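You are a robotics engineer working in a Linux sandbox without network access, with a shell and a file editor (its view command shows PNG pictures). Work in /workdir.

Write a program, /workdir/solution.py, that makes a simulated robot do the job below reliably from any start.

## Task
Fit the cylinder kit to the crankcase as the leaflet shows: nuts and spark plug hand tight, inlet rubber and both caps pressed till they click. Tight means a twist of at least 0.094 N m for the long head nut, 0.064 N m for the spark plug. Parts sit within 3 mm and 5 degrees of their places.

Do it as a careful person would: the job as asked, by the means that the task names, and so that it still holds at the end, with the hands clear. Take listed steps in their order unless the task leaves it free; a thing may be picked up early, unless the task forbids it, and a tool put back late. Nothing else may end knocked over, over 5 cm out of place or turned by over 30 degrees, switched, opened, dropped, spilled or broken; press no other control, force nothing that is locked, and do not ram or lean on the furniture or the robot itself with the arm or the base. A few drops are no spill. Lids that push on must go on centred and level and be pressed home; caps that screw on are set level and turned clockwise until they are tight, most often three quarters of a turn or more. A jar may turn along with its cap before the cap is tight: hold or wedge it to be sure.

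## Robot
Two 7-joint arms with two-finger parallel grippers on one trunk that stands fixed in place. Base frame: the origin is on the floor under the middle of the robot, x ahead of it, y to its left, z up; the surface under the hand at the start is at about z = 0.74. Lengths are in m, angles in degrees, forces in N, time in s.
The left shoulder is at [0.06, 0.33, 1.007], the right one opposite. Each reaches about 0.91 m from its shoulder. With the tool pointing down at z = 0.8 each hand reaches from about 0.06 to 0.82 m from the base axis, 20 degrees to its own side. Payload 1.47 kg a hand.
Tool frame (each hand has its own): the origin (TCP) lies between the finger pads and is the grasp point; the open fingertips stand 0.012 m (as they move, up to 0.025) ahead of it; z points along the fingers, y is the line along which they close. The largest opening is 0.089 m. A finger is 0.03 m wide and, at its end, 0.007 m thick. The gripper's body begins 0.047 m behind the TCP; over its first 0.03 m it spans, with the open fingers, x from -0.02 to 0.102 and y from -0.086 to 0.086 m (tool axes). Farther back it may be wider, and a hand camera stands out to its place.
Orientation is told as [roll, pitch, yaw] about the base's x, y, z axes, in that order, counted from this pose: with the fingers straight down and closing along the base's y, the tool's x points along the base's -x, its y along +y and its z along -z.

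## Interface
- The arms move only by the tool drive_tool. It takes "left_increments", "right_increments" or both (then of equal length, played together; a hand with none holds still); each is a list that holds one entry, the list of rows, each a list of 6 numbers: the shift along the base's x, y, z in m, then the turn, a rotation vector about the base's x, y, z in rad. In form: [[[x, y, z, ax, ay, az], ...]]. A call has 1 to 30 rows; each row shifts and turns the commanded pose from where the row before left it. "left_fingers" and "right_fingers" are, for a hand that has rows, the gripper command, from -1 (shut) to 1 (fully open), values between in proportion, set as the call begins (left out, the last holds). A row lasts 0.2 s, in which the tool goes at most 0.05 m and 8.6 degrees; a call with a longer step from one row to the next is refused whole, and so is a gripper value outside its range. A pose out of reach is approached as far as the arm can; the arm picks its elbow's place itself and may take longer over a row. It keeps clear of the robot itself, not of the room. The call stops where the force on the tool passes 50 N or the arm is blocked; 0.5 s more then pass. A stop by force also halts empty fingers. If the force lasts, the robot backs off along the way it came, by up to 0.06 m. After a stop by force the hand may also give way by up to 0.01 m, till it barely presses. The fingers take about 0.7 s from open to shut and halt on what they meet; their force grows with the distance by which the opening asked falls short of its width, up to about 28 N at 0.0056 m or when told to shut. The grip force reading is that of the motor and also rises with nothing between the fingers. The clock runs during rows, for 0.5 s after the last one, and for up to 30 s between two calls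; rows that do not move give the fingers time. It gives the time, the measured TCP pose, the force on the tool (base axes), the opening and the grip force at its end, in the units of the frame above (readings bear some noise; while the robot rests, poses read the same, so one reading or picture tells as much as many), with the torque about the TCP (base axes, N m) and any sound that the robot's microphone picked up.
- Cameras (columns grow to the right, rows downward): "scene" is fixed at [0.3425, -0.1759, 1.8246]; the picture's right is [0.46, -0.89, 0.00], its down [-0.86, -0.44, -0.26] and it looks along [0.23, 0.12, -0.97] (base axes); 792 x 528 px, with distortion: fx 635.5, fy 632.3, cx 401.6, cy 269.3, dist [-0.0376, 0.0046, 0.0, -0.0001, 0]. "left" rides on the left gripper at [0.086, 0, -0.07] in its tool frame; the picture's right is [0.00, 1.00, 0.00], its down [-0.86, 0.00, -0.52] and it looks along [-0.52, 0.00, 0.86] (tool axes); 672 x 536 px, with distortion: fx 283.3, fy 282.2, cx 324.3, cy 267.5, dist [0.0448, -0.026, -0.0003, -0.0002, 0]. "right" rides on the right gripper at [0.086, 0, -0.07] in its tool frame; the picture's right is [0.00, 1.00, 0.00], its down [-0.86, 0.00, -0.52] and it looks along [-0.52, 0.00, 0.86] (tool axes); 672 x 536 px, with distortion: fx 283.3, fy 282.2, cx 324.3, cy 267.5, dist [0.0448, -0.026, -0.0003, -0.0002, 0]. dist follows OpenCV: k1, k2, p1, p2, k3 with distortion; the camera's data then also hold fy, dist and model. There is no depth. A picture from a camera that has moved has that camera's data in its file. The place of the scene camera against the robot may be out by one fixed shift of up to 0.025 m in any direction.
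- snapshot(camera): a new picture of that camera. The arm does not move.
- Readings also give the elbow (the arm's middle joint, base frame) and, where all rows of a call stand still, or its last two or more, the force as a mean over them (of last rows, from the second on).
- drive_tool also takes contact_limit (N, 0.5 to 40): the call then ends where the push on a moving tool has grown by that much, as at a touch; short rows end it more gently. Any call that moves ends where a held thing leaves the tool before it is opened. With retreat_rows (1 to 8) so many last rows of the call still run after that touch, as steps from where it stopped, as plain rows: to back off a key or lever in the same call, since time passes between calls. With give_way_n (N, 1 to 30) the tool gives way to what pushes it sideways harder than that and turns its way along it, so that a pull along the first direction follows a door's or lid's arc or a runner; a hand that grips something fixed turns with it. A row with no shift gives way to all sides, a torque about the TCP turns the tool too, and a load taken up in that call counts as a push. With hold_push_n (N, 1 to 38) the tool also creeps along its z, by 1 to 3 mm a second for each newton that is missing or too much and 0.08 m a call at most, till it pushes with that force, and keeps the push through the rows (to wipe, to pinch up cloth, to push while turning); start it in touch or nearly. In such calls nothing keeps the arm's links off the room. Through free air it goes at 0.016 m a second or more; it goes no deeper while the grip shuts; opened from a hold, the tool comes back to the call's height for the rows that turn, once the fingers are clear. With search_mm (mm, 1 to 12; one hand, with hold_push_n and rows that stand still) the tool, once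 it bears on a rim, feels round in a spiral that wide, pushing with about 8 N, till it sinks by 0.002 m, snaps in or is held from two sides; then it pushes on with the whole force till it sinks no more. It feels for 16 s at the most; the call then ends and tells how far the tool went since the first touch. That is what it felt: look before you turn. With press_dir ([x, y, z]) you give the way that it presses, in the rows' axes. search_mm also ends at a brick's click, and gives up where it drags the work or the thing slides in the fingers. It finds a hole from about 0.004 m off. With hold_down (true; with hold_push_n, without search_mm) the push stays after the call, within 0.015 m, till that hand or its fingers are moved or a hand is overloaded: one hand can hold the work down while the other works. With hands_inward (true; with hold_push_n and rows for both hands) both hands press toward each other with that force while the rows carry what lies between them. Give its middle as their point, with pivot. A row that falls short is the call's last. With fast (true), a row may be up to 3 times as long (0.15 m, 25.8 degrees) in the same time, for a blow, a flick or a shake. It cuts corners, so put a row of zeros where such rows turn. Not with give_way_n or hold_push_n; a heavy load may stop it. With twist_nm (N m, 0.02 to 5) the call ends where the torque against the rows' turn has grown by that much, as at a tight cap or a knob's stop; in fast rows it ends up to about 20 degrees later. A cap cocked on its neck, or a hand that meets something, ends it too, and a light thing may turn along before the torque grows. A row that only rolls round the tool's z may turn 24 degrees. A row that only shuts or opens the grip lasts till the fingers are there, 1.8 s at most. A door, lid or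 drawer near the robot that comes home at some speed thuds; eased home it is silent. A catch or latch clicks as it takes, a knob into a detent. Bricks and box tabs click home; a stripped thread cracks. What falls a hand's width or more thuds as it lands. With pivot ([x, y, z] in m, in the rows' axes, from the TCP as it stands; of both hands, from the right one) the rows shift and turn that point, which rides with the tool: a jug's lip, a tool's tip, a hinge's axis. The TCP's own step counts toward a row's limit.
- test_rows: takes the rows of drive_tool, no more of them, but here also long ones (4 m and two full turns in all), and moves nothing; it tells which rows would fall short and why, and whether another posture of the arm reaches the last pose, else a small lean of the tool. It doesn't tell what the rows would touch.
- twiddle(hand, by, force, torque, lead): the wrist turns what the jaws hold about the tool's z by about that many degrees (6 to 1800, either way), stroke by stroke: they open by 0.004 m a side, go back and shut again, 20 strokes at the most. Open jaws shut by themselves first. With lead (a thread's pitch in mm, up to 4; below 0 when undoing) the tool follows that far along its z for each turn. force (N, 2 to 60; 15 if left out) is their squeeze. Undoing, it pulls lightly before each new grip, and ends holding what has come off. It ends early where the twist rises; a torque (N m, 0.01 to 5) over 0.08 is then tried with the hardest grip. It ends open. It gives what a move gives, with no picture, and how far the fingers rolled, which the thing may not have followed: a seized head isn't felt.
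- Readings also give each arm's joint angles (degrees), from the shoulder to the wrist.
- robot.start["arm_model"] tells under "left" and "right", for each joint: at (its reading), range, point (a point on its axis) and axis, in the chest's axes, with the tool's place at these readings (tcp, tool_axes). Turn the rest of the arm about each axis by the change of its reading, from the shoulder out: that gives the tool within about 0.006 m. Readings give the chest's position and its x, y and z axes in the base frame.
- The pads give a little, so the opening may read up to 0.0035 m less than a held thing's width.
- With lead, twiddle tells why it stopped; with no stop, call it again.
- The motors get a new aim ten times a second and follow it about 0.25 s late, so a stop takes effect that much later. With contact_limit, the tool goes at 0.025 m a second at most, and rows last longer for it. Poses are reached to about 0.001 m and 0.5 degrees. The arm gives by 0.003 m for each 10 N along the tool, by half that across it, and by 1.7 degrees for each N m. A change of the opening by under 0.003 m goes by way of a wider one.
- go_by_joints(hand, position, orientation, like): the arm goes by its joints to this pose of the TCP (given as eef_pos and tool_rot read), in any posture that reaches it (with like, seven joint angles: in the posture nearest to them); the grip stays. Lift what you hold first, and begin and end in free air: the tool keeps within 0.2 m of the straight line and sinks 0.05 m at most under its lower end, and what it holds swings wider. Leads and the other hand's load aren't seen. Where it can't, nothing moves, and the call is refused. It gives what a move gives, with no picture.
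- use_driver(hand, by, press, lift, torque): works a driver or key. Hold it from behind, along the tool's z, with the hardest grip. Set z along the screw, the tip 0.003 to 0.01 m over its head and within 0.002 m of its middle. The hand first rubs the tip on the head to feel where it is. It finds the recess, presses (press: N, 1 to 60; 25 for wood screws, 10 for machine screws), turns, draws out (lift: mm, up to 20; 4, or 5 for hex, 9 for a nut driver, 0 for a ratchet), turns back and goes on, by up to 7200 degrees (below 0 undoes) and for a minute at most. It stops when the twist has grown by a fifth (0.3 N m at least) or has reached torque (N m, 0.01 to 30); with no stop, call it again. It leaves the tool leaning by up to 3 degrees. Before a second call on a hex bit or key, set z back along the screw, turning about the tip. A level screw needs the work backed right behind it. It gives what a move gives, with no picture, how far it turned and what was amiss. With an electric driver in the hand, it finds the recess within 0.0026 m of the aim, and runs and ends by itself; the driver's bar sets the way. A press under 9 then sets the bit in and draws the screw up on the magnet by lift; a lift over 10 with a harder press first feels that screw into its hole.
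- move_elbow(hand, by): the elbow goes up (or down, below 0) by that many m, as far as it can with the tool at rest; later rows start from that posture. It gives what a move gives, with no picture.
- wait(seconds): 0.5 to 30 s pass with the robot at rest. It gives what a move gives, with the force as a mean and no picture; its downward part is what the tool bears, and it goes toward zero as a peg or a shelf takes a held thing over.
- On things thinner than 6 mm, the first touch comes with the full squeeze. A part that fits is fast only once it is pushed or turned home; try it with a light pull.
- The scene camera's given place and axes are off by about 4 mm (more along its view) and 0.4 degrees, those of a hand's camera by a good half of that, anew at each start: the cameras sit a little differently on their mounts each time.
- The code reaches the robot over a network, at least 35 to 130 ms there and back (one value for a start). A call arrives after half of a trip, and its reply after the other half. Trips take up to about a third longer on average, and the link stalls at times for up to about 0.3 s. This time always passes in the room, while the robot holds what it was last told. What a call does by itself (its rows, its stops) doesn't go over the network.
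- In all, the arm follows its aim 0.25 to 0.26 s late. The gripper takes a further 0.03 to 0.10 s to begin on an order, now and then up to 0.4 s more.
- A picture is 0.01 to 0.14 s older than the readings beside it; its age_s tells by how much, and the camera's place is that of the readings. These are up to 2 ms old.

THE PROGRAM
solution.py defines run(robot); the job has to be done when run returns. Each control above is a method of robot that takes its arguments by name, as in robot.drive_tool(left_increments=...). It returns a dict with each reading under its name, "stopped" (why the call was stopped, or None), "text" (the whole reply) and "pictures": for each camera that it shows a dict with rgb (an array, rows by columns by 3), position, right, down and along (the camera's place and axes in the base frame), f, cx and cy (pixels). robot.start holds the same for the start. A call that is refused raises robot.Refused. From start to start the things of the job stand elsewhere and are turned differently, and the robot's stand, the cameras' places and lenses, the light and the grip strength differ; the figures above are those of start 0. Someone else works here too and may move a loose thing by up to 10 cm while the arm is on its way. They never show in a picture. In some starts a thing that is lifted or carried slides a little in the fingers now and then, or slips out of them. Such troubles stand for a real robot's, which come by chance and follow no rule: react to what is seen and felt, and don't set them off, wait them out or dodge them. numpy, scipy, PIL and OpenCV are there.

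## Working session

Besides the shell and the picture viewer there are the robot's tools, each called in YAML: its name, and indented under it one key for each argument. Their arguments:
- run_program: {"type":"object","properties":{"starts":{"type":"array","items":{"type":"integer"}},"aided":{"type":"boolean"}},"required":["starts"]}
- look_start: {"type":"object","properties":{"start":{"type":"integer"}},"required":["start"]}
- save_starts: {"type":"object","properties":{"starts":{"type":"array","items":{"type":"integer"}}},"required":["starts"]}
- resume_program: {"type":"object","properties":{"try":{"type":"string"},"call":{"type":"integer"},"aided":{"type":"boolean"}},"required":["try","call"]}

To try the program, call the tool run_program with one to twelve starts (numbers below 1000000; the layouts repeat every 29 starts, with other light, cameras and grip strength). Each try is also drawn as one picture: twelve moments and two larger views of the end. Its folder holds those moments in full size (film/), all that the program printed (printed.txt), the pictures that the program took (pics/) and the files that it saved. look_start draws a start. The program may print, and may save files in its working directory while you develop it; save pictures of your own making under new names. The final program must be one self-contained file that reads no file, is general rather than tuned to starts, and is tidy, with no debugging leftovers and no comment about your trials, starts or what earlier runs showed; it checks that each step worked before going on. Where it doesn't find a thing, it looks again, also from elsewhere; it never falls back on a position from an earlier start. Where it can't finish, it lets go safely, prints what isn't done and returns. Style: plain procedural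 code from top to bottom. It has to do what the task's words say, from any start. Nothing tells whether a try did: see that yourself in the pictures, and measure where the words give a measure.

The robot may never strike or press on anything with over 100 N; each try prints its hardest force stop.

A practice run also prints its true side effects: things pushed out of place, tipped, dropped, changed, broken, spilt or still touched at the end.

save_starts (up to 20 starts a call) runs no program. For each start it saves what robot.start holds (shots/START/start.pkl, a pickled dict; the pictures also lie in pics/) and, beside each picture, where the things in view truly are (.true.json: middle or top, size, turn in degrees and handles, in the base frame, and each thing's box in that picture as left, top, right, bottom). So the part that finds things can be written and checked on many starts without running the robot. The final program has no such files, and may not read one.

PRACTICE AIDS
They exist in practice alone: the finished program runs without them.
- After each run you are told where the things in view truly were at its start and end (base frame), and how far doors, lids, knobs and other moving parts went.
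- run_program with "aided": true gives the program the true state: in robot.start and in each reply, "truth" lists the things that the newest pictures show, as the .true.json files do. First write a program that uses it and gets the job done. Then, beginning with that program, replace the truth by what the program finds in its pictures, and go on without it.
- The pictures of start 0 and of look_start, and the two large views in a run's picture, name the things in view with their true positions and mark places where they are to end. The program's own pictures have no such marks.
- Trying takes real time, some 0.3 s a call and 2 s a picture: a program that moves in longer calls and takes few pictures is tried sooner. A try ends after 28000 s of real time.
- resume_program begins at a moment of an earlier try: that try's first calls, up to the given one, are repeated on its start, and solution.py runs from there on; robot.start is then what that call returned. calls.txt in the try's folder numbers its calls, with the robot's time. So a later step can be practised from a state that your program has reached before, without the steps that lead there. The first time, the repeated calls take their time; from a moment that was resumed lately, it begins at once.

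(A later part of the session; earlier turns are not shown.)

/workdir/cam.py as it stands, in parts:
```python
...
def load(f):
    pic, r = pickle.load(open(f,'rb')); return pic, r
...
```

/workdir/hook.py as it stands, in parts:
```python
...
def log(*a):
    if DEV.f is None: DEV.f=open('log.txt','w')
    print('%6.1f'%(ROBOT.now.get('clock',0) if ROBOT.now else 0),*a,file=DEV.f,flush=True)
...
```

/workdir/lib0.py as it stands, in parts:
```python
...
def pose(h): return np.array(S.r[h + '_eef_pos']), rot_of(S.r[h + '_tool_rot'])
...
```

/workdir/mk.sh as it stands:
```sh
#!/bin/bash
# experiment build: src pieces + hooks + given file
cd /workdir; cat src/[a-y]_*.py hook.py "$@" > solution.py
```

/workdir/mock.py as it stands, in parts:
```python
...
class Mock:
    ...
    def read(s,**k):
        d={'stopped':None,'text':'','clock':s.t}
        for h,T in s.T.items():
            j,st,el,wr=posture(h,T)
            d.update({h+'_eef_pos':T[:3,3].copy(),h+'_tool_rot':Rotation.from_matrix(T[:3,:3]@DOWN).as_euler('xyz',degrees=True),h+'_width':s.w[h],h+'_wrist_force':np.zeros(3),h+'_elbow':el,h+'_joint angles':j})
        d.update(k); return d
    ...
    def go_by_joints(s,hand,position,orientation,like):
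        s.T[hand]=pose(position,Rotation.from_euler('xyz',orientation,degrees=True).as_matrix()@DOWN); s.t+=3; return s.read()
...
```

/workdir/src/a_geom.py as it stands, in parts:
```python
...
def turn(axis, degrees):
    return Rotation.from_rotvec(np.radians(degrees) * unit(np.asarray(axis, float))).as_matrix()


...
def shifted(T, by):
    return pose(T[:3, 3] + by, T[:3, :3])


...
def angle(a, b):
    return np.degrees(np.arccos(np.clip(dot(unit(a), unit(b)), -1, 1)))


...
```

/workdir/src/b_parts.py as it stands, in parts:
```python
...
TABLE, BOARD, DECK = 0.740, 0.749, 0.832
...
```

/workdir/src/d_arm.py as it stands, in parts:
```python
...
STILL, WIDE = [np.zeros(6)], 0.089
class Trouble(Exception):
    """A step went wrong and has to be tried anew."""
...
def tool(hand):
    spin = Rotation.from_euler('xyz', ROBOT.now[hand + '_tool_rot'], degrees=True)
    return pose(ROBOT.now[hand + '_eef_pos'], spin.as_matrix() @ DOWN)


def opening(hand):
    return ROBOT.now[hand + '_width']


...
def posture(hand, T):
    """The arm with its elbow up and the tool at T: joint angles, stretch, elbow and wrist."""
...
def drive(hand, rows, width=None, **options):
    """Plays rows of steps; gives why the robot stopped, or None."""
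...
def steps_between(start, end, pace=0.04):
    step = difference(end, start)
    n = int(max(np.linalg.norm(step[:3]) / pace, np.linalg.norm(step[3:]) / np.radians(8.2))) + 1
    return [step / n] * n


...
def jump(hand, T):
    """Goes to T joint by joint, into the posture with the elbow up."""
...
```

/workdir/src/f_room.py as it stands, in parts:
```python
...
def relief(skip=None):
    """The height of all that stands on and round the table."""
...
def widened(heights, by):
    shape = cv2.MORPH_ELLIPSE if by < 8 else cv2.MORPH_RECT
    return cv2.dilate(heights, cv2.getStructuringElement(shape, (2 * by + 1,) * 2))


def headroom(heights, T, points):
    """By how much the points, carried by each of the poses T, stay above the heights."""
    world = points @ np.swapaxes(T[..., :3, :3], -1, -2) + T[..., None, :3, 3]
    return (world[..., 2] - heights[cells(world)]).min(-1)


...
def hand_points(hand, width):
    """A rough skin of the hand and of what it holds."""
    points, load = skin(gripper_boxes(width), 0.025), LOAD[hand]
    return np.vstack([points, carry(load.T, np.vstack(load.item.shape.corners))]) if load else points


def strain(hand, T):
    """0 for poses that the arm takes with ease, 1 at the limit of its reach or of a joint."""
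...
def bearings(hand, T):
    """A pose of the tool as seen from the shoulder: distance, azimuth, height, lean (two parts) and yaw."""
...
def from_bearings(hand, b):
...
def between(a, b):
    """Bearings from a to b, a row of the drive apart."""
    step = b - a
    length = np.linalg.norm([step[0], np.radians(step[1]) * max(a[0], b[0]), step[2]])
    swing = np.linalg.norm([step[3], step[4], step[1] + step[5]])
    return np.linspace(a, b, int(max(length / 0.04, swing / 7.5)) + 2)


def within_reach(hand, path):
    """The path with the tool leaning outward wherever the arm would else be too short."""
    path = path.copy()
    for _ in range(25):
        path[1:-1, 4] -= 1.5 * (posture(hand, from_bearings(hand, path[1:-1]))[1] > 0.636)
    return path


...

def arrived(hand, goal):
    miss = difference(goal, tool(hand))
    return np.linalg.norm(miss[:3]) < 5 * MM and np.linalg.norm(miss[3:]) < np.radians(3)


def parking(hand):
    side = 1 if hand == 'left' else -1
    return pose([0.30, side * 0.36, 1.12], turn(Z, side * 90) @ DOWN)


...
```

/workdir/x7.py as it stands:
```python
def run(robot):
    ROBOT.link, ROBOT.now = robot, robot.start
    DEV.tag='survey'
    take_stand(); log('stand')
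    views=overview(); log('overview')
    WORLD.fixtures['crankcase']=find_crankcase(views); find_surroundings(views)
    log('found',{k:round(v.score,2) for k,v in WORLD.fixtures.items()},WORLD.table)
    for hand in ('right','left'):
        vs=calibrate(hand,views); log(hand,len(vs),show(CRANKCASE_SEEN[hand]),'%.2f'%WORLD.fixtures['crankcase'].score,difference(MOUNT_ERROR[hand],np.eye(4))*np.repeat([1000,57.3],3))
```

```bash
cd /workdir; grep blocked runs/020_start52/log.txt | cut -c200-600; cat runs/020_start52/calls.txt | head -8; cat > t3.py <<'E'
from dev import *
r=pickle.load(open('shots/0/start.pkl','rb')); M=r['arm_model']['right']
J=M['joints'] if 'joints' in M else M
def fk(q):
    T=np.eye(4)
    for k in range(7):
        j=J[k] if isinstance(J,list) else None
        p=np.array(j['point']); T=T@pose(p)@pose(axes=turn(j['axis'],q[k]-j['at']))@pose(-p)
    return shifted(T@pose(M['tcp'],np.array(M['tool_axes']).T),np.array([0,0,1.007]))
if __name__=='__main__':
    rng=np.random.default_rng(0); out=[]
    while len(out)<1500:
        z=rng.uniform(.85,1.12); t=rng.choice([0,0,30,55])
        b=np.array([[rng.uniform(.25,.72),rng.uniform(-25,55),z,*(rng.uniform(0,t)*turn(Z,rng.uniform(0,360))[:2,0]),rng.uniform(25,335)] for _ in 'ab'])
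        T=from_bearings('right',b)
        if strain('right',T).max()>1: continue
        q=posture('right',T)[0]; P=np.array([fk(x) for x in np.linspace(q[0],q[1],11)]); Q=from_bearings('right',np.linspace(b[0],b[1],11))
        e=P[:,:3,3]-Q[:,:3,3]
        out.append((t,np.linalg.norm(e[0]),e[:,2].min(),e[:,2].max(),np.linalg.norm(e[:,:2],axis=1).max(),angle(P[:,:3,2],Q[:,:3,2]).max()))
    o=np.array(out)
    for t in (0,30,55): print(t,np.percentile(o[o[:,0]==t][:,1:]*[1e3,1e3,1e3,1e3,1],[0,5,50,95,100],axis=0).T)
E
python3 t3.py
```

```text
 hand): the arm was blocked (forearm on something outside); the commanded pose is now the measured one
1 1.2 s drive_tool
2 3.2 s go_by_joints
3 4.3 s drive_tool
4 6.7 s go_by_joints
5 9.2 s drive_tool
6 9.2 s snapshot
7 12.6 s drive_tool
8 12.6 s snapshotTraceback (most recent call last):
  File "/workdir/t3.py", line 17, in <module>
    q=posture('right',T)[0]; P=np.array([fk(x) for x in np.linspace(q[0],q[1],11)]); Q=from_bearings('right',np.linspace(b[0],b[1],11))
                                         ~~^^^
  File "/workdir/t3.py", line 8, in fk
    p=np.array(j['point']); T=T@pose(p)@pose(axes=turn(j['axis'],q[k]-j['at']))@pose(-p)
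               ~^^^^^^^^^
TypeError: 'NoneType' object is not subscriptable
```

```bash
cd /workdir; python3 -c "
import pickle; r=pickle.load(open('shots/0/start.pkl','rb')); print(r['arm_model']['right'])"
```

```text
{'at': [61.63, -26.89, -22.93, 116.09, -10.17, 88.94, -138.84], 'range': [[-175.0, 175.0], [-116.0, 118.0], [-175.0, 175.0], [-3.0, 181.0], [-175.0, 175.0], [-95.0, 178.0], [-175.0, 175.0]], 'point': [[0.06, -0.33, 0.0], [0.06, -0.33, 0.0], [-0.003, -0.4466, 0.2613], [0.0355, -0.4184, 0.2832], [0.3034, -0.2024, 0.3532], [0.3034, -0.2024, 0.3532], [0.3607, -0.1524, 0.2563]], 'axis': [[0.0, 0.0, 1.0], [-0.8799, 0.4751, 0.0], [-0.2149, -0.398, 0.8919], [-0.6454, 0.7433, 0.1762], [0.7528, 0.658, -0.0182], [-0.6581, 0.753, -0.0003], [0.0004, -0.0001, -1.0]], 'slides': [False, False, False, False, False, False, False], 'tcp': [0.3607, -0.1524, 0.1065], 'tool_axes': [[-1.0, 0.0001, -0.0004], [0.0001, 1.0, -0.0001], [0.0004, -0.0001, -1.0]]}
```

```bash
cd /workdir; python3 - <<'E'
s=open('t3.py').read()
s=s.replace("""        j=J[k] if isinstance(J,list) else None
        p=np.array(j['point']); T=T@pose(p)@pose(axes=turn(j['axis'],q[k]-j['at']))@pose(-p)""","""        p=np.array(M['point'][k]); T=T@pose(p)@pose(axes=turn(M['axis'][k],q[k]-M['at'][k]))@pose(-p)""")
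open('t3.py','w').write(s)
E
python3 t3.py
```

```text
0 [[ 0.1748  0.1841  0.2158  0.2532  0.2699]
 [ 0.1718  0.1741  0.1911  0.2144  0.2194]
 [ 0.1762  0.2369  5.8248 45.5044 80.2551]
 [ 0.0212  0.097   1.5728 16.7361 39.9194]
 [ 0.0086  0.0087  0.009   0.0099  0.0101]]
30 [[  0.1643   0.1828   0.2183   0.2739   6.1698]
 [-20.7988  -9.6272   0.1617   0.2056   0.2276]
 [  0.1505   0.1784   2.0149  36.3759  87.7798]
 [  0.0705   0.5457   5.9464  24.6348  45.9595]
 [  0.0092   0.0268   0.8059   4.828   13.1121]]
55 [[  0.1601   0.1761   0.2242   0.3206 151.6413]
 [-80.1752 -30.3335  -1.0419   0.2033  49.3632]
 [  0.0987   0.1443   0.3742  56.3054 103.9613]
 [  0.1572   1.5962  14.2459  71.8997 167.612 ]
 [  0.0189   0.1229   2.9047  17.0409  39.3203]]
```

```bash
cd /workdir; python3 - <<'E'
s=open('src/f_room.py').read()
a=s.index("def within_reach"); b=s.index("def arrived")
s=s[:a]+'''def route(hand, *stops):
    """Poses through the stops (bearings), leaning outward wherever the arm would else be too short."""
    path = np.vstack([stops[:1]] + [between(a, b)[1:] for a, b in zip(stops, stops[1:]) if np.abs(a - b).max() > 1e-6])
    for _ in range(25):
        short = posture(hand, from_bearings(hand, path))[1] > 0.637
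        if short.any():
            path[short, 4] -= 1.5
    return from_bearings(hand, path)


def follow(hand, poses, width=None):
    rows = [row for a, b in zip([tool(hand), *poses], poses) for row in steps_between(a, b, 0.047)]
    return not drive(hand, rows + STILL, width)


def travel(hand, goal, width=None):
    """Takes the hand up as far as needed, across, and down to the goal. A wide swing is made joint by joint
    and nearly upright, which keeps the elbow from wandering."""
    start, end = bearings(hand, tool(hand)), bearings(hand, goal)
    swing = np.abs(end - start)[[1, 5]].sum() > 50
    tops = np.array([start, start, end, end])
    if swing:
        tops[1:3, 3:5] *= 20 / np.maximum(np.linalg.norm(tops[1:3, 3:5], axis=1, keepdims=True), 20)
    heights, points = widened(relief(), 30 if swing else 15), hand_points(hand, max(opening(hand), width or 0))
    heights[heights > 2] = TABLE
    across = route(hand, *tops)
    lack = (0.03 if swing else 0.015) - headroom(heights, across, points)
    tops[:, 2] = np.maximum(tops[:, 2], (across[:, 2, 3] + lack)[lack > 0].max(initial=0))
    if swing:
        up, down = route(hand, start, *tops[:2])[1:], route(hand, *tops[2:], end)
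        there = ((not len(up) or follow(hand, up)) and (jump(hand, down[0]) or follow(hand, route(hand, *tops[1:3])))
                 and follow(hand, [*down[1:-1], goal], width))
    else:
        there = follow(hand, [*route(hand, start, *tops, end)[1:-1], goal], width)
    if not there or not arrived(hand, goal):
        raise Trouble(f'the {hand} hand did not get where it should')


'''+s[b:]
s=s.replace("pose([0.30, side * 0.36, 1.12]","pose([0.33, side * 0.37, 1.12]")
open('src/f_room.py','w').write(s)
E
./mk.sh x7.py; python3 mock.py | head -3
```

```text
0 [8, 8] t 36 80 cpu 1.2 stretch 0.600 j5 22 j6 44..97 j7 148
1 [8, 8] t 36 80 cpu 1.1 stretch 0.586 j5 24 j6 45..93 j7 152
2 [8, 8] t 36 80 cpu 1.1 stretch 0.593 j5 23 j6 42..93 j7 151
```

run_program:
  starts: [52,38,31,36,39,40,41,45,47,48,50,55]

```text
start 52: the program ran to its end; ended at 79 s after 56 calls; force stops 0; side effects: none; picture: runs/021_start52/film.png
truly, at the start (base frame, m): crankcase stand middle [0.657, 0.17, 0.833], turned -94.0 degrees; hollow dowel middle [0.413, 0.428, 0.748], turned -15.0 degrees; hollow dowel middle [0.711, 0.384, 0.757], turned -89.0 degrees; green base gasket middle [0.499, 0.357, 0.758], turned -92.0 degrees; cylinder barrel middle [0.62, 0.36, 0.791], turned -92.0 degrees; copper head gasket middle [0.552, 0.469, 0.758], turned -92.0 degrees; cylinder head middle [0.635, -0.076, 0.768], turned -67.0 degrees; head washer middle [0.46, -0.023, 0.758], turned -88.0 degrees; head washer middle [0.461, -0.065, 0.758], turned -88.0 degrees; head washer middle [0.463, -0.107, 0.758], turned -88.0 degrees; head washer middle [0.465, -0.149, 0.758], turned -88.0 degrees; reed valve block middle [0.488, 0.282, 0.756], turned 117.0 degrees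; long head nut middle [0.53, 0.189, 0.753], turned -28.0 degrees; long head nut middle [0.76, -0.134, 0.753], turned -153.0 degrees; long head nut middle [0.501, -0.071, 0.762], turned 62.0 degrees; long head nut middle [0.778, 0.065, 0.753], turned 11.0 degrees
truly, at the end (base frame, m): crankcase stand middle [0.657, 0.17, 0.833], turned -94.0 degrees; hollow dowel middle [0.711, 0.384, 0.757], turned -89.0 degrees; green base gasket middle [0.499, 0.357, 0.758], turned -92.0 degrees; cylinder barrel middle [0.62, 0.36, 0.791], turned -92.0 degrees; copper head gasket middle [0.552, 0.469, 0.758], turned -92.0 degrees; cylinder head middle [0.635, -0.076, 0.768], turned -67.0 degrees; head washer middle [0.46, -0.023, 0.758], turned -88.0 degrees; head washer middle [0.461, -0.065, 0.758], turned -88.0 degrees; head washer middle [0.463, -0.107, 0.758], turned -88.0 degrees; head washer middle [0.465, -0.149, 0.758], turned -88.0 degrees; reed valve block middle [0.488, 0.282, 0.756], turned 117.0 degrees; long head nut middle [0.53, 0.189, 0.753], turned -28.0 degrees; long head nut middle [0.76, -0.134, 0.753], turned -153.0 degrees; long head nut middle [0.501, -0.071, 0.762], turned 62.0 degrees; long head nut middle [0.778, 0.065, 0.753], turned 11.0 degrees; spark plug middle [0.58, -0.22, 0.772], turned -33.0 degrees

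start 38: the program ran to its end; ended at 81 s after 59 calls; force stops 0; side effects: none; picture: runs/021_start38/film.png
truly, at the start (base frame, m): crankcase stand middle [0.508, 0.149, 0.833], turned 37.0 degrees; hollow dowel middle [0.751, 0.479, 0.748], turned 46.0 degrees; hollow dowel middle [0.364, 0.215, 0.748], turned -142.0 degrees; green base gasket middle [0.368, 0.36, 0.758], turned -90.0 degrees; cylinder barrel middle [0.535, 0.357, 0.791], turned -175.0 degrees; copper head gasket middle [0.418, 0.474, 0.758], turned -90.0 degrees; cylinder head middle [0.47, -0.063, 0.766], turned -113.0 degrees; head washer middle [0.345, -0.01, 0.758], turned -90.0 degrees; head washer middle [0.345, -0.052, 0.758], turned -90.0 degrees; head washer middle [0.345, -0.094, 0.758], turned -90.0 degrees; head washer middle [0.345, -0.136, 0.758], turned -90.0 degrees; reed valve block middle [0.403, 0.567, 0.756], turned -102.0 degrees; long head nut middle [0.628, 0.007, 0.753], turned 36.0 degrees; long head nut middle [0.377, -0.249, 0.753], turned 137.0 degrees; long head nut middle [0.361, 0.172, 0.753], turned 80.0 degrees; long head nut middle [0.657, -0.147, 0.753], turned 96.0 degrees
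truly, at the end (base frame, m): crankcase stand middle [0.508, 0.149, 0.833], turned 37.0 degrees; hollow dowel middle [0.751, 0.479, 0.748], turned 46.0 degrees; hollow dowel middle [0.364, 0.215, 0.748], turned -142.0 degrees; green base gasket middle [0.368, 0.36, 0.758], turned -90.0 degrees; cylinder barrel middle [0.535, 0.357, 0.791], turned -175.0 degrees; copper head gasket middle [0.418, 0.474, 0.758], turned -90.0 degrees; cylinder head middle [0.47, -0.063, 0.766], turned -113.0 degrees; head washer middle [0.345, -0.01, 0.758], turned -90.0 degrees; head washer middle [0.345, -0.052, 0.758], turned -90.0 degrees; head washer middle [0.345, -0.094, 0.758], turned -90.0 degrees; head washer middle [0.345, -0.136, 0.758], turned -90.0 degrees; reed valve block middle [0.403, 0.567, 0.756], turned -102.0 degrees; long head nut middle [0.628, 0.007, 0.753], turned 36.0 degrees; long head nut middle [0.377, -0.249, 0.753], turned 137.0 degrees; long head nut middle [0.361, 0.172, 0.753], turned 80.0 degrees; long head nut middle [0.657, -0.147, 0.753], turned 96.0 degrees

start 31: the program ran to its end; ended at 83 s after 59 calls; force stops 0; side effects: none; picture: runs/021_start31/film.png
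truly, at the start (base frame, m): crankcase stand middle [0.471, 0.125, 0.833], turned -102.0 degrees; hollow dowel middle [0.404, 0.436, 0.748], turned 95.0 degrees; hollow dowel middle [0.51, 0.508, 0.748], turned -61.0 degrees; green base gasket middle [0.468, 0.31, 0.758], turned -90.0 degrees; cylinder barrel middle [0.68, 0.386, 0.791], turned -83.0 degrees; copper head gasket middle [0.518, 0.424, 0.758], turned -90.0 degrees; cylinder head middle [0.478, -0.258, 0.761], turned -164.0 degrees; head washer middle [0.423, -0.064, 0.758], turned -90.0 degrees; head washer middle [0.423, -0.106, 0.758], turned -90.0 degrees; head washer middle [0.424, -0.148, 0.758], turned -90.0 degrees; head washer middle [0.424, -0.19, 0.758], turned -90.0 degrees; reed valve block middle [0.724, 0.479, 0.756], turned 140.0 degrees; long head nut middle [0.462, -0.007, 0.753], turned -90.0 degrees; long head nut middle [0.523, -0.173, 0.762], turned -18.0 degrees; long head nut middle [0.505, -0.034, 0.762], turned 138.0 degrees; long head nut middle [0.663, 0.135, 0.753], turned -13.0 degrees
truly, at the end (base frame, m): crankcase stand middle [0.471, 0.125, 0.833], turned -102.0 degrees; hollow dowel middle [0.404, 0.436, 0.748], turned 95.0 degrees; hollow dowel middle [0.51, 0.508, 0.748], turned -61.0 degrees; green base gasket middle [0.468, 0.31, 0.758], turned -90.0 degrees; cylinder barrel middle [0.68, 0.386, 0.791], turned -83.0 degrees; copper head gasket middle [0.518, 0.424, 0.758], turned -90.0 degrees; cylinder head middle [0.478, -0.258, 0.761], turned -164.0 degrees; head washer middle [0.423, -0.064, 0.758], turned -90.0 degrees; head washer middle [0.423, -0.106, 0.758], turned -90.0 degrees; head washer middle [0.424, -0.148, 0.758], turned -90.0 degrees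; head washer middle [0.424, -0.19, 0.758], turned -90.0 degrees; reed valve block middle [0.724, 0.479, 0.756], turned 140.0 degrees; long head nut middle [0.462, -0.007, 0.753], turned -90.0 degrees; long head nut middle [0.523, -0.173, 0.762], turned -18.0 degrees; long head nut middle [0.505, -0.034, 0.762], turned 138.0 degrees; long head nut middle [0.663, 0.135, 0.753], turned -13.0 degrees

start 36: the program ran to its end; ended at 76 s after 56 calls; force stops 0; side effects: none; picture: runs/021_start36/film.png
truly, at the start (base frame, m): crankcase stand middle [0.648, 0.097, 0.833], turned -78.0 degrees; hollow dowel middle [0.643, 0.524, 0.748], turned 84.0 degrees; hollow dowel middle [0.796, 0.434, 0.748], turned 109.0 degrees; green base gasket middle [0.468, 0.31, 0.758], turned -90.0 degrees; cylinder barrel middle [0.462, 0.173, 0.782], turned -63.0 degrees; copper head gasket middle [0.518, 0.424, 0.758], turned -90.0 degrees; cylinder head middle [0.588, -0.091, 0.768], turned 179.0 degrees; head washer middle [0.445, -0.06, 0.758], turned -90.0 degrees; head washer middle [0.445, -0.102, 0.758], turned -90.0 degrees; head washer middle [0.445, -0.144, 0.758], turned -90.0 degrees; head washer middle [0.445, -0.186, 0.758], turned -90.0 degrees; reed valve block middle [0.433, 0.435, 0.765], turned -121.0 degrees; long head nut middle [0.612, -0.284, 0.753], turned -133.0 degrees; long head nut middle [0.38, -0.033, 0.753], turned -61.0 degrees; long head nut middle [0.524, 0.057, 0.753], turned 176.0 degrees; long head nut middle [0.47, 0.03, 0.753], turned -134.0 degrees
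truly, at the end (base frame, m): crankcase stand middle [0.648, 0.097, 0.833], turned -78.0 degrees; hollow dowel middle [0.643, 0.524, 0.748], turned 84.0 degrees; green base gasket middle [0.468, 0.31, 0.758], turned -90.0 degrees; cylinder barrel middle [0.462, 0.173, 0.782], turned -63.0 degrees; cylinder head middle [0.588, -0.091, 0.768], turned 179.0 degrees; head washer middle [0.445, -0.06, 0.758], turned -90.0 degrees; head washer middle [0.445, -0.102, 0.758], turned -90.0 degrees; head washer middle [0.445, -0.144, 0.758], turned -90.0 degrees; head washer middle [0.445, -0.186, 0.758], turned -90.0 degrees; reed valve block middle [0.433, 0.435, 0.765], turned -121.0 degrees; long head nut middle [0.612, -0.284, 0.753], turned -133.0 degrees; long head nut middle [0.38, -0.033, 0.753], turned -61.0 degrees; long head nut middle [0.524, 0.057, 0.753], turned 176.0 degrees; long head nut middle [0.47, 0.03, 0.753], turned -134.0 degrees; spark plug middle [0.512, -0.124, 0.781], turned 116.0 degrees; red plug cap middle [0.413, 0.052, 0.765], turned -63.0 degrees

start 39: the program ran to its end; ended at 78 s after 59 calls; force stops 0; side effects: none; picture: runs/021_start39/film.png
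truly, at the start (base frame, m): crankcase stand middle [0.43, 0.122, 0.833], turned 2.0 degrees; hollow dowel middle [0.358, 0.246, 0.748], turned -128.0 degrees; hollow dowel middle [0.614, 0.464, 0.757], turned 166.0 degrees; green base gasket middle [0.418, 0.31, 0.758], turned -90.0 degrees; cylinder barrel middle [0.616, 0.278, 0.791], turned -169.0 degrees; copper head gasket middle [0.468, 0.424, 0.758], turned -90.0 degrees; cylinder head middle [0.7, -0.229, 0.753], turned -114.0 degrees; head washer middle [0.395, -0.06, 0.758], turned -90.0 degrees; head washer middle [0.395, -0.102, 0.758], turned -90.0 degrees; head washer middle [0.395, -0.144, 0.758], turned -90.0 degrees; head washer middle [0.395, -0.186, 0.758], turned -90.0 degrees; reed valve block middle [0.556, 0.503, 0.758], turned 45.0 degrees; long head nut middle [0.331, -0.121, 0.753], turned -150.0 degrees; long head nut middle [0.489, -0.033, 0.762], turned 101.0 degrees; long head nut middle [0.563, 0.109, 0.753], turned -171.0 degrees; long head nut middle [0.364, -0.018, 0.753], turned -127.0 degrees
truly, at the end (base frame, m): crankcase stand middle [0.43, 0.122, 0.833], turned 2.0 degrees; hollow dowel middle [0.358, 0.246, 0.748], turned -128.0 degrees; hollow dowel middle [0.614, 0.464, 0.757], turned 166.0 degrees; green base gasket middle [0.418, 0.31, 0.758], turned -90.0 degrees; cylinder barrel middle [0.616, 0.278, 0.791], turned -169.0 degrees; copper head gasket middle [0.468, 0.424, 0.758], turned -90.0 degrees; cylinder head middle [0.7, -0.229, 0.753], turned -114.0 degrees; head washer middle [0.395, -0.06, 0.758], turned -90.0 degrees; head washer middle [0.395, -0.102, 0.758], turned -90.0 degrees; head washer middle [0.395, -0.144, 0.758], turned -90.0 degrees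; head washer middle [0.395, -0.186, 0.758], turned -90.0 degrees; reed valve block middle [0.556, 0.503, 0.758], turned 45.0 degrees; long head nut middle [0.331, -0.121, 0.753], turned -150.0 degrees; long head nut middle [0.489, -0.033, 0.762], turned 101.0 degrees; long head nut middle [0.563, 0.109, 0.753], turned -171.0 degrees; long head nut middle [0.364, -0.018, 0.753], turned -127.0 degrees

start 40: the program ran to its end; ended at 84 s after 59 calls; force stops 0; side effects: none; picture: runs/021_start40/film.png
truly, at the start (base frame, m): crankcase stand middle [0.563, 0.012, 0.833], turned -90.0 degrees; hollow dowel middle [0.442, 0.04, 0.748], turned -51.0 degrees; hollow dowel middle [0.799, 0.317, 0.748], turned -79.0 degrees; green base gasket middle [0.46, 0.207, 0.758], turned -89.0 degrees; cylinder barrel middle [0.656, 0.194, 0.791], turned -124.0 degrees; copper head gasket middle [0.507, 0.322, 0.758], turned -89.0 degrees; cylinder head middle [0.568, -0.157, 0.766], turned -105.0 degrees; head washer middle [0.445, -0.16, 0.758], turned -90.0 degrees; head washer middle [0.445, -0.202, 0.758], turned -90.0 degrees; head washer middle [0.445, -0.244, 0.758], turned -90.0 degrees; head washer middle [0.445, -0.286, 0.758], turned -90.0 degrees; reed valve block middle [0.532, 0.194, 0.765], turned -98.0 degrees; long head nut middle [0.378, -0.31, 0.753], turned -51.0 degrees; long head nut middle [0.456, -0.428, 0.753], turned 83.0 degrees; long head nut middle [0.404, 0.0, 0.753], turned -62.0 degrees; long head nut middle [0.378, -0.276, 0.753], turned -66.0 degrees
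truly, at the end (base frame, m): crankcase stand middle [0.563, 0.012, 0.833], turned -90.0 degrees; hollow dowel middle [0.442, 0.04, 0.748], turned -51.0 degrees; hollow dowel middle [0.799, 0.317, 0.748], turned -79.0 degrees; cylinder barrel middle [0.656, 0.194, 0.791], turned -124.0 degrees; copper head gasket middle [0.507, 0.322, 0.758], turned -89.0 degrees; cylinder head middle [0.568, -0.157, 0.766], turned -105.0 degrees; head washer middle [0.445, -0.16, 0.758], turned -90.0 degrees; head washer middle [0.445, -0.202, 0.758], turned -90.0 degrees; head washer middle [0.445, -0.244, 0.758], turned -90.0 degrees; head washer middle [0.445, -0.286, 0.758], turned -90.0 degrees; reed valve block middle [0.532, 0.194, 0.765], turned -98.0 degrees; long head nut middle [0.378, -0.31, 0.753], turned -51.0 degrees; long head nut middle [0.456, -0.428, 0.753], turned 83.0 degrees; long head nut middle [0.404, 0.0, 0.753], turned -62.0 degrees; long head nut middle [0.378, -0.276, 0.753], turned -66.0 degrees; spark plug middle [0.461, -0.032, 0.772], turned -112.0 degrees

start 41: the program ran to its end; ended at 82 s after 59 calls; force stops 0; side effects: none; picture: runs/021_start41/film.png
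truly, at the start (base frame, m): crankcase stand middle [0.532, 0.004, 0.833], turned -167.0 degrees; hollow dowel middle [0.491, 0.292, 0.757], turned -57.0 degrees; hollow dowel middle [0.437, 0.407, 0.748], turned 31.0 degrees; green base gasket middle [0.534, 0.242, 0.758], turned -91.0 degrees; cylinder barrel middle [0.655, 0.247, 0.791], turned -91.0 degrees; copper head gasket middle [0.587, 0.355, 0.758], turned -91.0 degrees; cylinder head middle [0.762, -0.353, 0.759], turned 114.0 degrees; head washer middle [0.495, -0.16, 0.758], turned -90.0 degrees; head washer middle [0.495, -0.202, 0.758], turned -90.0 degrees; head washer middle [0.495, -0.244, 0.758], turned -90.0 degrees; head washer middle [0.495, -0.286, 0.758], turned -90.0 degrees; reed valve block middle [0.43, 0.336, 0.756], turned -180.0 degrees; long head nut middle [0.498, -0.37, 0.746], turned 180.0 degrees; long head nut middle [0.717, -0.188, 0.762], turned 108.0 degrees; long head nut middle [0.423, -0.249, 0.753], turned 167.0 degrees; long head nut middle [0.441, -0.336, 0.746], turned -142.0 degrees
truly, at the end (base frame, m): crankcase stand middle [0.532, 0.004, 0.833], turned -167.0 degrees; hollow dowel middle [0.491, 0.292, 0.757], turned -57.0 degrees; hollow dowel middle [0.437, 0.407, 0.748], turned 31.0 degrees; green base gasket middle [0.534, 0.242, 0.758], turned -91.0 degrees; cylinder barrel middle [0.655, 0.247, 0.791], turned -91.0 degrees; cylinder head middle [0.762, -0.353, 0.759], turned 114.0 degrees; head washer middle [0.495, -0.16, 0.758], turned -90.0 degrees; head washer middle [0.495, -0.202, 0.758], turned -90.0 degrees; head washer middle [0.495, -0.244, 0.758], turned -90.0 degrees; head washer middle [0.495, -0.286, 0.758], turned -90.0 degrees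; reed valve block middle [0.43, 0.336, 0.756], turned -180.0 degrees; long head nut middle [0.498, -0.37, 0.746], turned 180.0 degrees; long head nut middle [0.717, -0.188, 0.762], turned 108.0 degrees; long head nut middle [0.423, -0.249, 0.753], turned 167.0 degrees; long head nut middle [0.441, -0.336, 0.746], turned -142.0 degrees; spark plug middle [0.738, -0.052, 0.772], turned -149.0 degrees

start 45: the program ran to its end; ended at 86 s after 59 calls; force stops 0; side effects: none; picture: runs/021_start45/film.png
truly, at the start (base frame, m): crankcase stand middle [0.404, 0.022, 0.833], turned -85.0 degrees; hollow dowel middle [0.652, 0.148, 0.744], turned 62.0 degrees; hollow dowel middle [0.33, 0.34, 0.748], turned -127.0 degrees; green base gasket middle [0.418, 0.21, 0.758], turned -90.0 degrees; cylinder barrel middle [0.603, 0.057, 0.782], turned 41.0 degrees; copper head gasket middle [0.468, 0.324, 0.758], turned -90.0 degrees; cylinder head middle [0.459, -0.227, 0.768], turned 111.0 degrees; head washer middle [0.407, -0.146, 0.758], turned -94.0 degrees; head washer middle [0.404, -0.188, 0.758], turned -94.0 degrees; head washer middle [0.401, -0.23, 0.758], turned -94.0 degrees; head washer middle [0.398, -0.271, 0.758], turned -94.0 degrees; reed valve block middle [0.33, 0.228, 0.756], turned 138.0 degrees; long head nut middle [0.355, -0.21, 0.746], turned -93.0 degrees; long head nut middle [0.512, 0.037, 0.753], turned -117.0 degrees; long head nut middle [0.6, -0.331, 0.762], turned 65.0 degrees; long head nut middle [0.522, -0.136, 0.762], turned 41.0 degrees
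truly, at the end (base frame, m): crankcase stand middle [0.404, 0.022, 0.833], turned -85.0 degrees; hollow dowel middle [0.652, 0.148, 0.744], turned 62.0 degrees; hollow dowel middle [0.33, 0.34, 0.748], turned -127.0 degrees; green base gasket middle [0.418, 0.21, 0.758], turned -90.0 degrees; cylinder barrel middle [0.603, 0.057, 0.782], turned 41.0 degrees; copper head gasket middle [0.468, 0.324, 0.758], turned -90.0 degrees; cylinder head middle [0.459, -0.227, 0.768], turned 111.0 degrees; head washer middle [0.407, -0.146, 0.758], turned -94.0 degrees; head washer middle [0.404, -0.188, 0.758], turned -94.0 degrees; head washer middle [0.401, -0.23, 0.758], turned -94.0 degrees; head washer middle [0.398, -0.271, 0.758], turned -94.0 degrees; reed valve block middle [0.33, 0.228, 0.756], turned 138.0 degrees; long head nut middle [0.355, -0.21, 0.746], turned -93.0 degrees; long head nut middle [0.512, 0.037, 0.753], turned -117.0 degrees; long head nut middle [0.6, -0.331, 0.762], turned 65.0 degrees; long head nut middle [0.522, -0.136, 0.762], turned 41.0 degrees

start 47: the program ran to its end; ended at 88 s after 59 calls; force stops 0; side effects: none; picture: runs/021_start47/film.png
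truly, at the start (base frame, m): crankcase stand middle [0.463, -0.044, 0.833], turned -86.0 degrees; hollow dowel middle [0.329, 0.305, 0.748], turned -12.0 degrees; hollow dowel middle [0.339, 0.254, 0.748], turned 40.0 degrees; green base gasket middle [0.418, 0.16, 0.758], turned -90.0 degrees; cylinder barrel middle [0.601, 0.128, 0.791], turned 96.0 degrees; copper head gasket middle [0.468, 0.274, 0.758], turned -90.0 degrees; cylinder head middle [0.615, -0.244, 0.767], turned 40.0 degrees; head washer middle [0.395, -0.21, 0.758], turned -90.0 degrees; head washer middle [0.395, -0.252, 0.758], turned -90.0 degrees; head washer middle [0.395, -0.294, 0.758], turned -90.0 degrees; head washer middle [0.395, -0.336, 0.758], turned -90.0 degrees; reed valve block middle [0.345, 0.133, 0.756], turned -61.0 degrees; long head nut middle [0.347, -0.351, 0.746], turned -85.0 degrees; long head nut middle [0.643, -0.039, 0.753], turned -69.0 degrees; long head nut middle [0.461, -0.252, 0.762], turned -13.0 degrees; long head nut middle [0.52, -0.325, 0.762], turned 119.0 degrees
truly, at the end (base frame, m): crankcase stand middle [0.463, -0.044, 0.833], turned -86.0 degrees; green base gasket middle [0.418, 0.16, 0.758], turned -90.0 degrees; cylinder barrel middle [0.601, 0.128, 0.791], turned 96.0 degrees; copper head gasket middle [0.468, 0.274, 0.758], turned -90.0 degrees; cylinder head middle [0.615, -0.244, 0.767], turned 40.0 degrees; head washer middle [0.395, -0.21, 0.758], turned -90.0 degrees; head washer middle [0.395, -0.252, 0.758], turned -90.0 degrees; head washer middle [0.395, -0.294, 0.758], turned -90.0 degrees; head washer middle [0.395, -0.336, 0.758], turned -90.0 degrees; reed valve block middle [0.345, 0.133, 0.756], turned -61.0 degrees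; long head nut middle [0.347, -0.351, 0.746], turned -85.0 degrees; long head nut middle [0.643, -0.039, 0.753], turned -69.0 degrees; long head nut middle [0.461, -0.252, 0.762], turned -13.0 degrees; long head nut middle [0.52, -0.325, 0.762], turned 119.0 degrees; spark plug middle [0.437, -0.387, 0.781], turned -87.0 degrees; red plug cap middle [0.661, -0.121, 0.765], turned -39.0 degrees

start 48: the program crashed; ended at 9 s after 5 calls; force stops 0; side effects: none; picture: runs/021_start48/film.png
truly, at the start (base frame, m): crankcase stand middle [0.658, 0.012, 0.833], turned -67.0 degrees; hollow dowel middle [0.662, 0.417, 0.748], turned -56.0 degrees; hollow dowel middle [0.698, 0.163, 0.744], turned 6.0 degrees; green base gasket middle [0.507, 0.231, 0.758], turned -90.0 degrees; cylinder barrel middle [0.627, 0.237, 0.791], turned -90.0 degrees; copper head gasket middle [0.557, 0.345, 0.758], turned -90.0 degrees; cylinder head middle [0.737, -0.163, 0.763], turned -176.0 degrees; head washer middle [0.495, -0.169, 0.758], turned -88.0 degrees; head washer middle [0.497, -0.211, 0.758], turned -88.0 degrees; head washer middle [0.498, -0.253, 0.758], turned -88.0 degrees; head washer middle [0.499, -0.295, 0.758], turned -88.0 degrees; reed valve block middle [0.767, 0.21, 0.758], turned 144.0 degrees; long head nut middle [0.47, -0.043, 0.753], turned 114.0 degrees; long head nut middle [0.472, 0.076, 0.753], turned 21.0 degrees; long head nut middle [0.602, -0.442, 0.753], turned 94.0 degrees; long head nut middle [0.496, -0.354, 0.762], turned -171.0 degrees
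truly, at the end (base frame, m): crankcase stand middle [0.658, 0.012, 0.833], turned -67.0 degrees; hollow dowel middle [0.662, 0.417, 0.748], turned -56.0 degrees; hollow dowel middle [0.698, 0.163, 0.744], turned 6.0 degrees; green base gasket middle [0.507, 0.231, 0.758], turned -90.0 degrees; cylinder barrel middle [0.627, 0.237, 0.791], turned -90.0 degrees; copper head gasket middle [0.557, 0.345, 0.758], turned -90.0 degrees; cylinder head middle [0.737, -0.163, 0.763], turned -176.0 degrees; head washer middle [0.495, -0.169, 0.758], turned -88.0 degrees; head washer middle [0.497, -0.211, 0.758], turned -88.0 degrees; head washer middle [0.498, -0.253, 0.758], turned -88.0 degrees; head washer middle [0.499, -0.295, 0.758], turned -88.0 degrees; reed valve block middle [0.767, 0.21, 0.758], turned 144.0 degrees; long head nut middle [0.47, -0.043, 0.753], turned 114.0 degrees; long head nut middle [0.472, 0.076, 0.753], turned 21.0 degrees; long head nut middle [0.602, -0.442, 0.753], turned 94.0 degrees; long head nut middle [0.496, -0.354, 0.762], turned -171.0 degrees
Traceback (most recent call last):
  File "solution.py", line 1034, in run
    views=overview(); log('overview')
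  File "solution.py", line 988, in overview
    views.append(look_from(hand, pose(eye - axes @ CAMERA_MOUNT[:3, 3], axes)))
                 ~~~~~~~~~^^^^^^^^^^^^^^^^^^^^^^^^^^^^^^^^^^^^^^^^^^^^^^^^^^^^
  File "solution.py", line 958, in look_from
    travel(hand, T, WIDE)
    ~~~~~~^^^^^^^^^^^^^^^
  File "solution.py", line 1025, in travel
    try: _travel(hand,goal,width)
         ~~~~~~~^^^^^^^^^^^^^^^^^
  File "solution.py", line 925, in travel
    raise Trouble(f'the {hand} hand did not get where it should')
<run_path>.Trouble: the left hand did not get where it should

start 50: the program ran to its end; ended at 84 s after 57 calls; force stops 0; side effects: none; picture: runs/021_start50/film.png
truly, at the start (base frame, m): crankcase stand middle [0.561, 0.102, 0.833], turned 39.0 degrees; hollow dowel middle [0.511, 0.477, 0.748], turned 8.0 degrees; hollow dowel middle [0.435, 0.315, 0.748], turned 40.0 degrees; green base gasket middle [0.521, 0.297, 0.758], turned -90.0 degrees; cylinder barrel middle [0.68, 0.332, 0.791], turned -84.0 degrees; copper head gasket middle [0.571, 0.411, 0.758], turned -90.0 degrees; cylinder head middle [0.678, -0.093, 0.768], turned -90.0 degrees; head washer middle [0.495, -0.06, 0.758], turned -90.0 degrees; head washer middle [0.495, -0.102, 0.758], turned -90.0 degrees; head washer middle [0.495, -0.144, 0.758], turned -90.0 degrees; head washer middle [0.495, -0.186, 0.758], turned -90.0 degrees; reed valve block middle [0.61, 0.522, 0.756], turned 154.0 degrees; long head nut middle [0.743, -0.327, 0.753], turned -177.0 degrees; long head nut middle [0.65, -0.239, 0.762], turned 127.0 degrees; long head nut middle [0.572, -0.18, 0.762], turned 162.0 degrees; long head nut middle [0.751, 0.095, 0.753], turned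 -118.0 degrees
truly, at the end (base frame, m): crankcase stand middle [0.561, 0.102, 0.833], turned 39.0 degrees; hollow dowel middle [0.511, 0.477, 0.748], turned 8.0 degrees; green base gasket middle [0.521, 0.297, 0.758], turned -90.0 degrees; cylinder barrel middle [0.68, 0.332, 0.791], turned -84.0 degrees; copper head gasket middle [0.571, 0.411, 0.758], turned -90.0 degrees; cylinder head middle [0.678, -0.093, 0.768], turned -90.0 degrees; head washer middle [0.495, -0.06, 0.758], turned -90.0 degrees; head washer middle [0.495, -0.102, 0.758], turned -90.0 degrees; head washer middle [0.495, -0.144, 0.758], turned -90.0 degrees; head washer middle [0.495, -0.186, 0.758], turned -90.0 degrees; reed valve block middle [0.61, 0.522, 0.756], turned 154.0 degrees; long head nut middle [0.743, -0.327, 0.753], turned -177.0 degrees; long head nut middle [0.65, -0.239, 0.762], turned 127.0 degrees; long head nut middle [0.572, -0.18, 0.762], turned 162.0 degrees; long head nut middle [0.751, 0.095, 0.753], turned -118.0 degrees; spark plug middle [0.486, -0.306, 0.749], turned 82.0 degrees

start 55: the program ran to its end; ended at 80 s after 59 calls; force stops 0; side effects: none; picture: runs/021_start55/film.png
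truly, at the start (base frame, m): crankcase stand middle [0.349, 0.019, 0.833], turned 74.0 degrees; hollow dowel middle [0.286, 0.164, 0.748], turned 125.0 degrees; hollow dowel middle [0.525, 0.143, 0.748], turned 29.0 degrees; green base gasket middle [0.368, 0.21, 0.758], turned -90.0 degrees; cylinder barrel middle [0.627, 0.311, 0.784], turned 121.0 degrees; copper head gasket middle [0.418, 0.324, 0.758], turned -90.0 degrees; cylinder head middle [0.538, -0.151, 0.767], turned -90.0 degrees; head washer middle [0.345, -0.16, 0.758], turned -90.0 degrees; head washer middle [0.345, -0.202, 0.758], turned -90.0 degrees; head washer middle [0.345, -0.244, 0.758], turned -90.0 degrees; head washer middle [0.345, -0.286, 0.758], turned -90.0 degrees; reed valve block middle [0.34, 0.413, 0.758], turned -122.0 degrees; long head nut middle [0.586, -0.083, 0.753], turned -103.0 degrees; long head nut middle [0.558, -0.012, 0.753], turned 59.0 degrees; long head nut middle [0.617, -0.004, 0.753], turned 81.0 degrees; long head nut middle [0.603, -0.315, 0.753], turned 82.0 degrees
truly, at the end (base frame, m): crankcase stand middle [0.349, 0.019, 0.833], turned 74.0 degrees; hollow dowel middle [0.525, 0.143, 0.748], turned 29.0 degrees; green base gasket middle [0.368, 0.21, 0.758], turned -90.0 degrees; cylinder barrel middle [0.627, 0.311, 0.784], turned 121.0 degrees; copper head gasket middle [0.418, 0.324, 0.758], turned -90.0 degrees; cylinder head middle [0.538, -0.151, 0.767], turned -90.0 degrees; head washer middle [0.345, -0.16, 0.758], turned -90.0 degrees; head washer middle [0.345, -0.202, 0.758], turned -90.0 degrees; head washer middle [0.345, -0.244, 0.758], turned -90.0 degrees; head washer middle [0.345, -0.286, 0.758], turned -90.0 degrees;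 reed valve block middle [0.34, 0.413, 0.758], turned -122.0 degrees; long head nut middle [0.586, -0.083, 0.753], turned -103.0 degrees; long head nut middle [0.558, -0.012, 0.753], turned 59.0 degrees; long head nut middle [0.617, -0.004, 0.753], turned 81.0 degrees; long head nut middle [0.603, -0.315, 0.753], turned 82.0 degrees; spark plug middle [0.353, -0.376, 0.772], turned -102.0 degrees
```

```bash
cd /workdir
cat runs/021_start48/log.txt | cut -c1-330; for s in 52 38 31 36 39 40 41 45 47 50 55; do grep -v travel runs/021_start$s/log.txt | grep " 8 pos" | cut -c1-110; done | head -8; cat runs/021_start*/log.txt | grep -o "elbow off [0-9]*" | awk '{print $3}' | sort -n | tail -5 | tr '\n' ' '; cat runs/021_start*/log.txt | grep travel | python3 -c "
import sys,re,numpy as np
m=np.array([[float(x) for x in re.search(r'miss \[(.*?)\]',l).group(1).split()] for l in sys.stdin]); print(np.percentile(np.linalg.norm(m,axis=1),[50,90,99,100]))"
```

```text
   7.6 stand
   9.4   travel left [ 422.  421. 1000.] miss [ 1.31 -1.26  4.83] [-0.  0.  0.] elbow off 16 [  -5.  -12.  -15.  124.    8.   78. -132.] [ -21.  -12.    0.  124.   11.   78. -135.] None
  54.3 right 8 pos [658.4 197.5 831.6] yaw -93.6 tilt 0.2 0.71 [ 0.83 -1.58  1.38  0.13 -0.02 -0.05]
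  78.5 left 8 pos [658.3 197.8 831.8] yaw -93.5 tilt 0.1 0.69 [-1.8   0.48  5.65 -0.19 -0.28  0.  ]
  55.2 right 8 pos [485.7 132.1 832. ] yaw 36.8 tilt 0.1 0.72 [ 1.44  0.45  1.71  0.11  0.05 -0.27]
  80.7 left 8 pos [485.8 132.2 831.6] yaw 36.8 tilt 0.1 0.74 [ 1.14  0.18 -1.62  0.03 -0.09 -0.2 ]
  56.5 right 8 pos [476.9 152.6 832.1] yaw -102.0 tilt 0.1 0.76 [-1.62 -0.01  3.19  0.03 -0.11  0.04]
  83.3 left 8 pos [476.8 152.6 831.5] yaw -101.9 tilt 0.1 0.69 [ 2.09  0.5  -1.87  0.2  -0.23  0.18]
  52.1 right 8 pos [641.8 124.2 832.2] yaw -78.0 tilt 0.1 0.59 [ 0.21  0.8   0.11  0.07  0.12 -0.12]
  76.3 left 8 pos [642.3 124.5 831.7] yaw -78.1 tilt 0.1 0.75 [-1.57 -0.31 -0.25 -0.15 -0.06  0.12]
17 18 18 18 20 [1.0249878  1.96192551 3.20253879 5.16067825]
```

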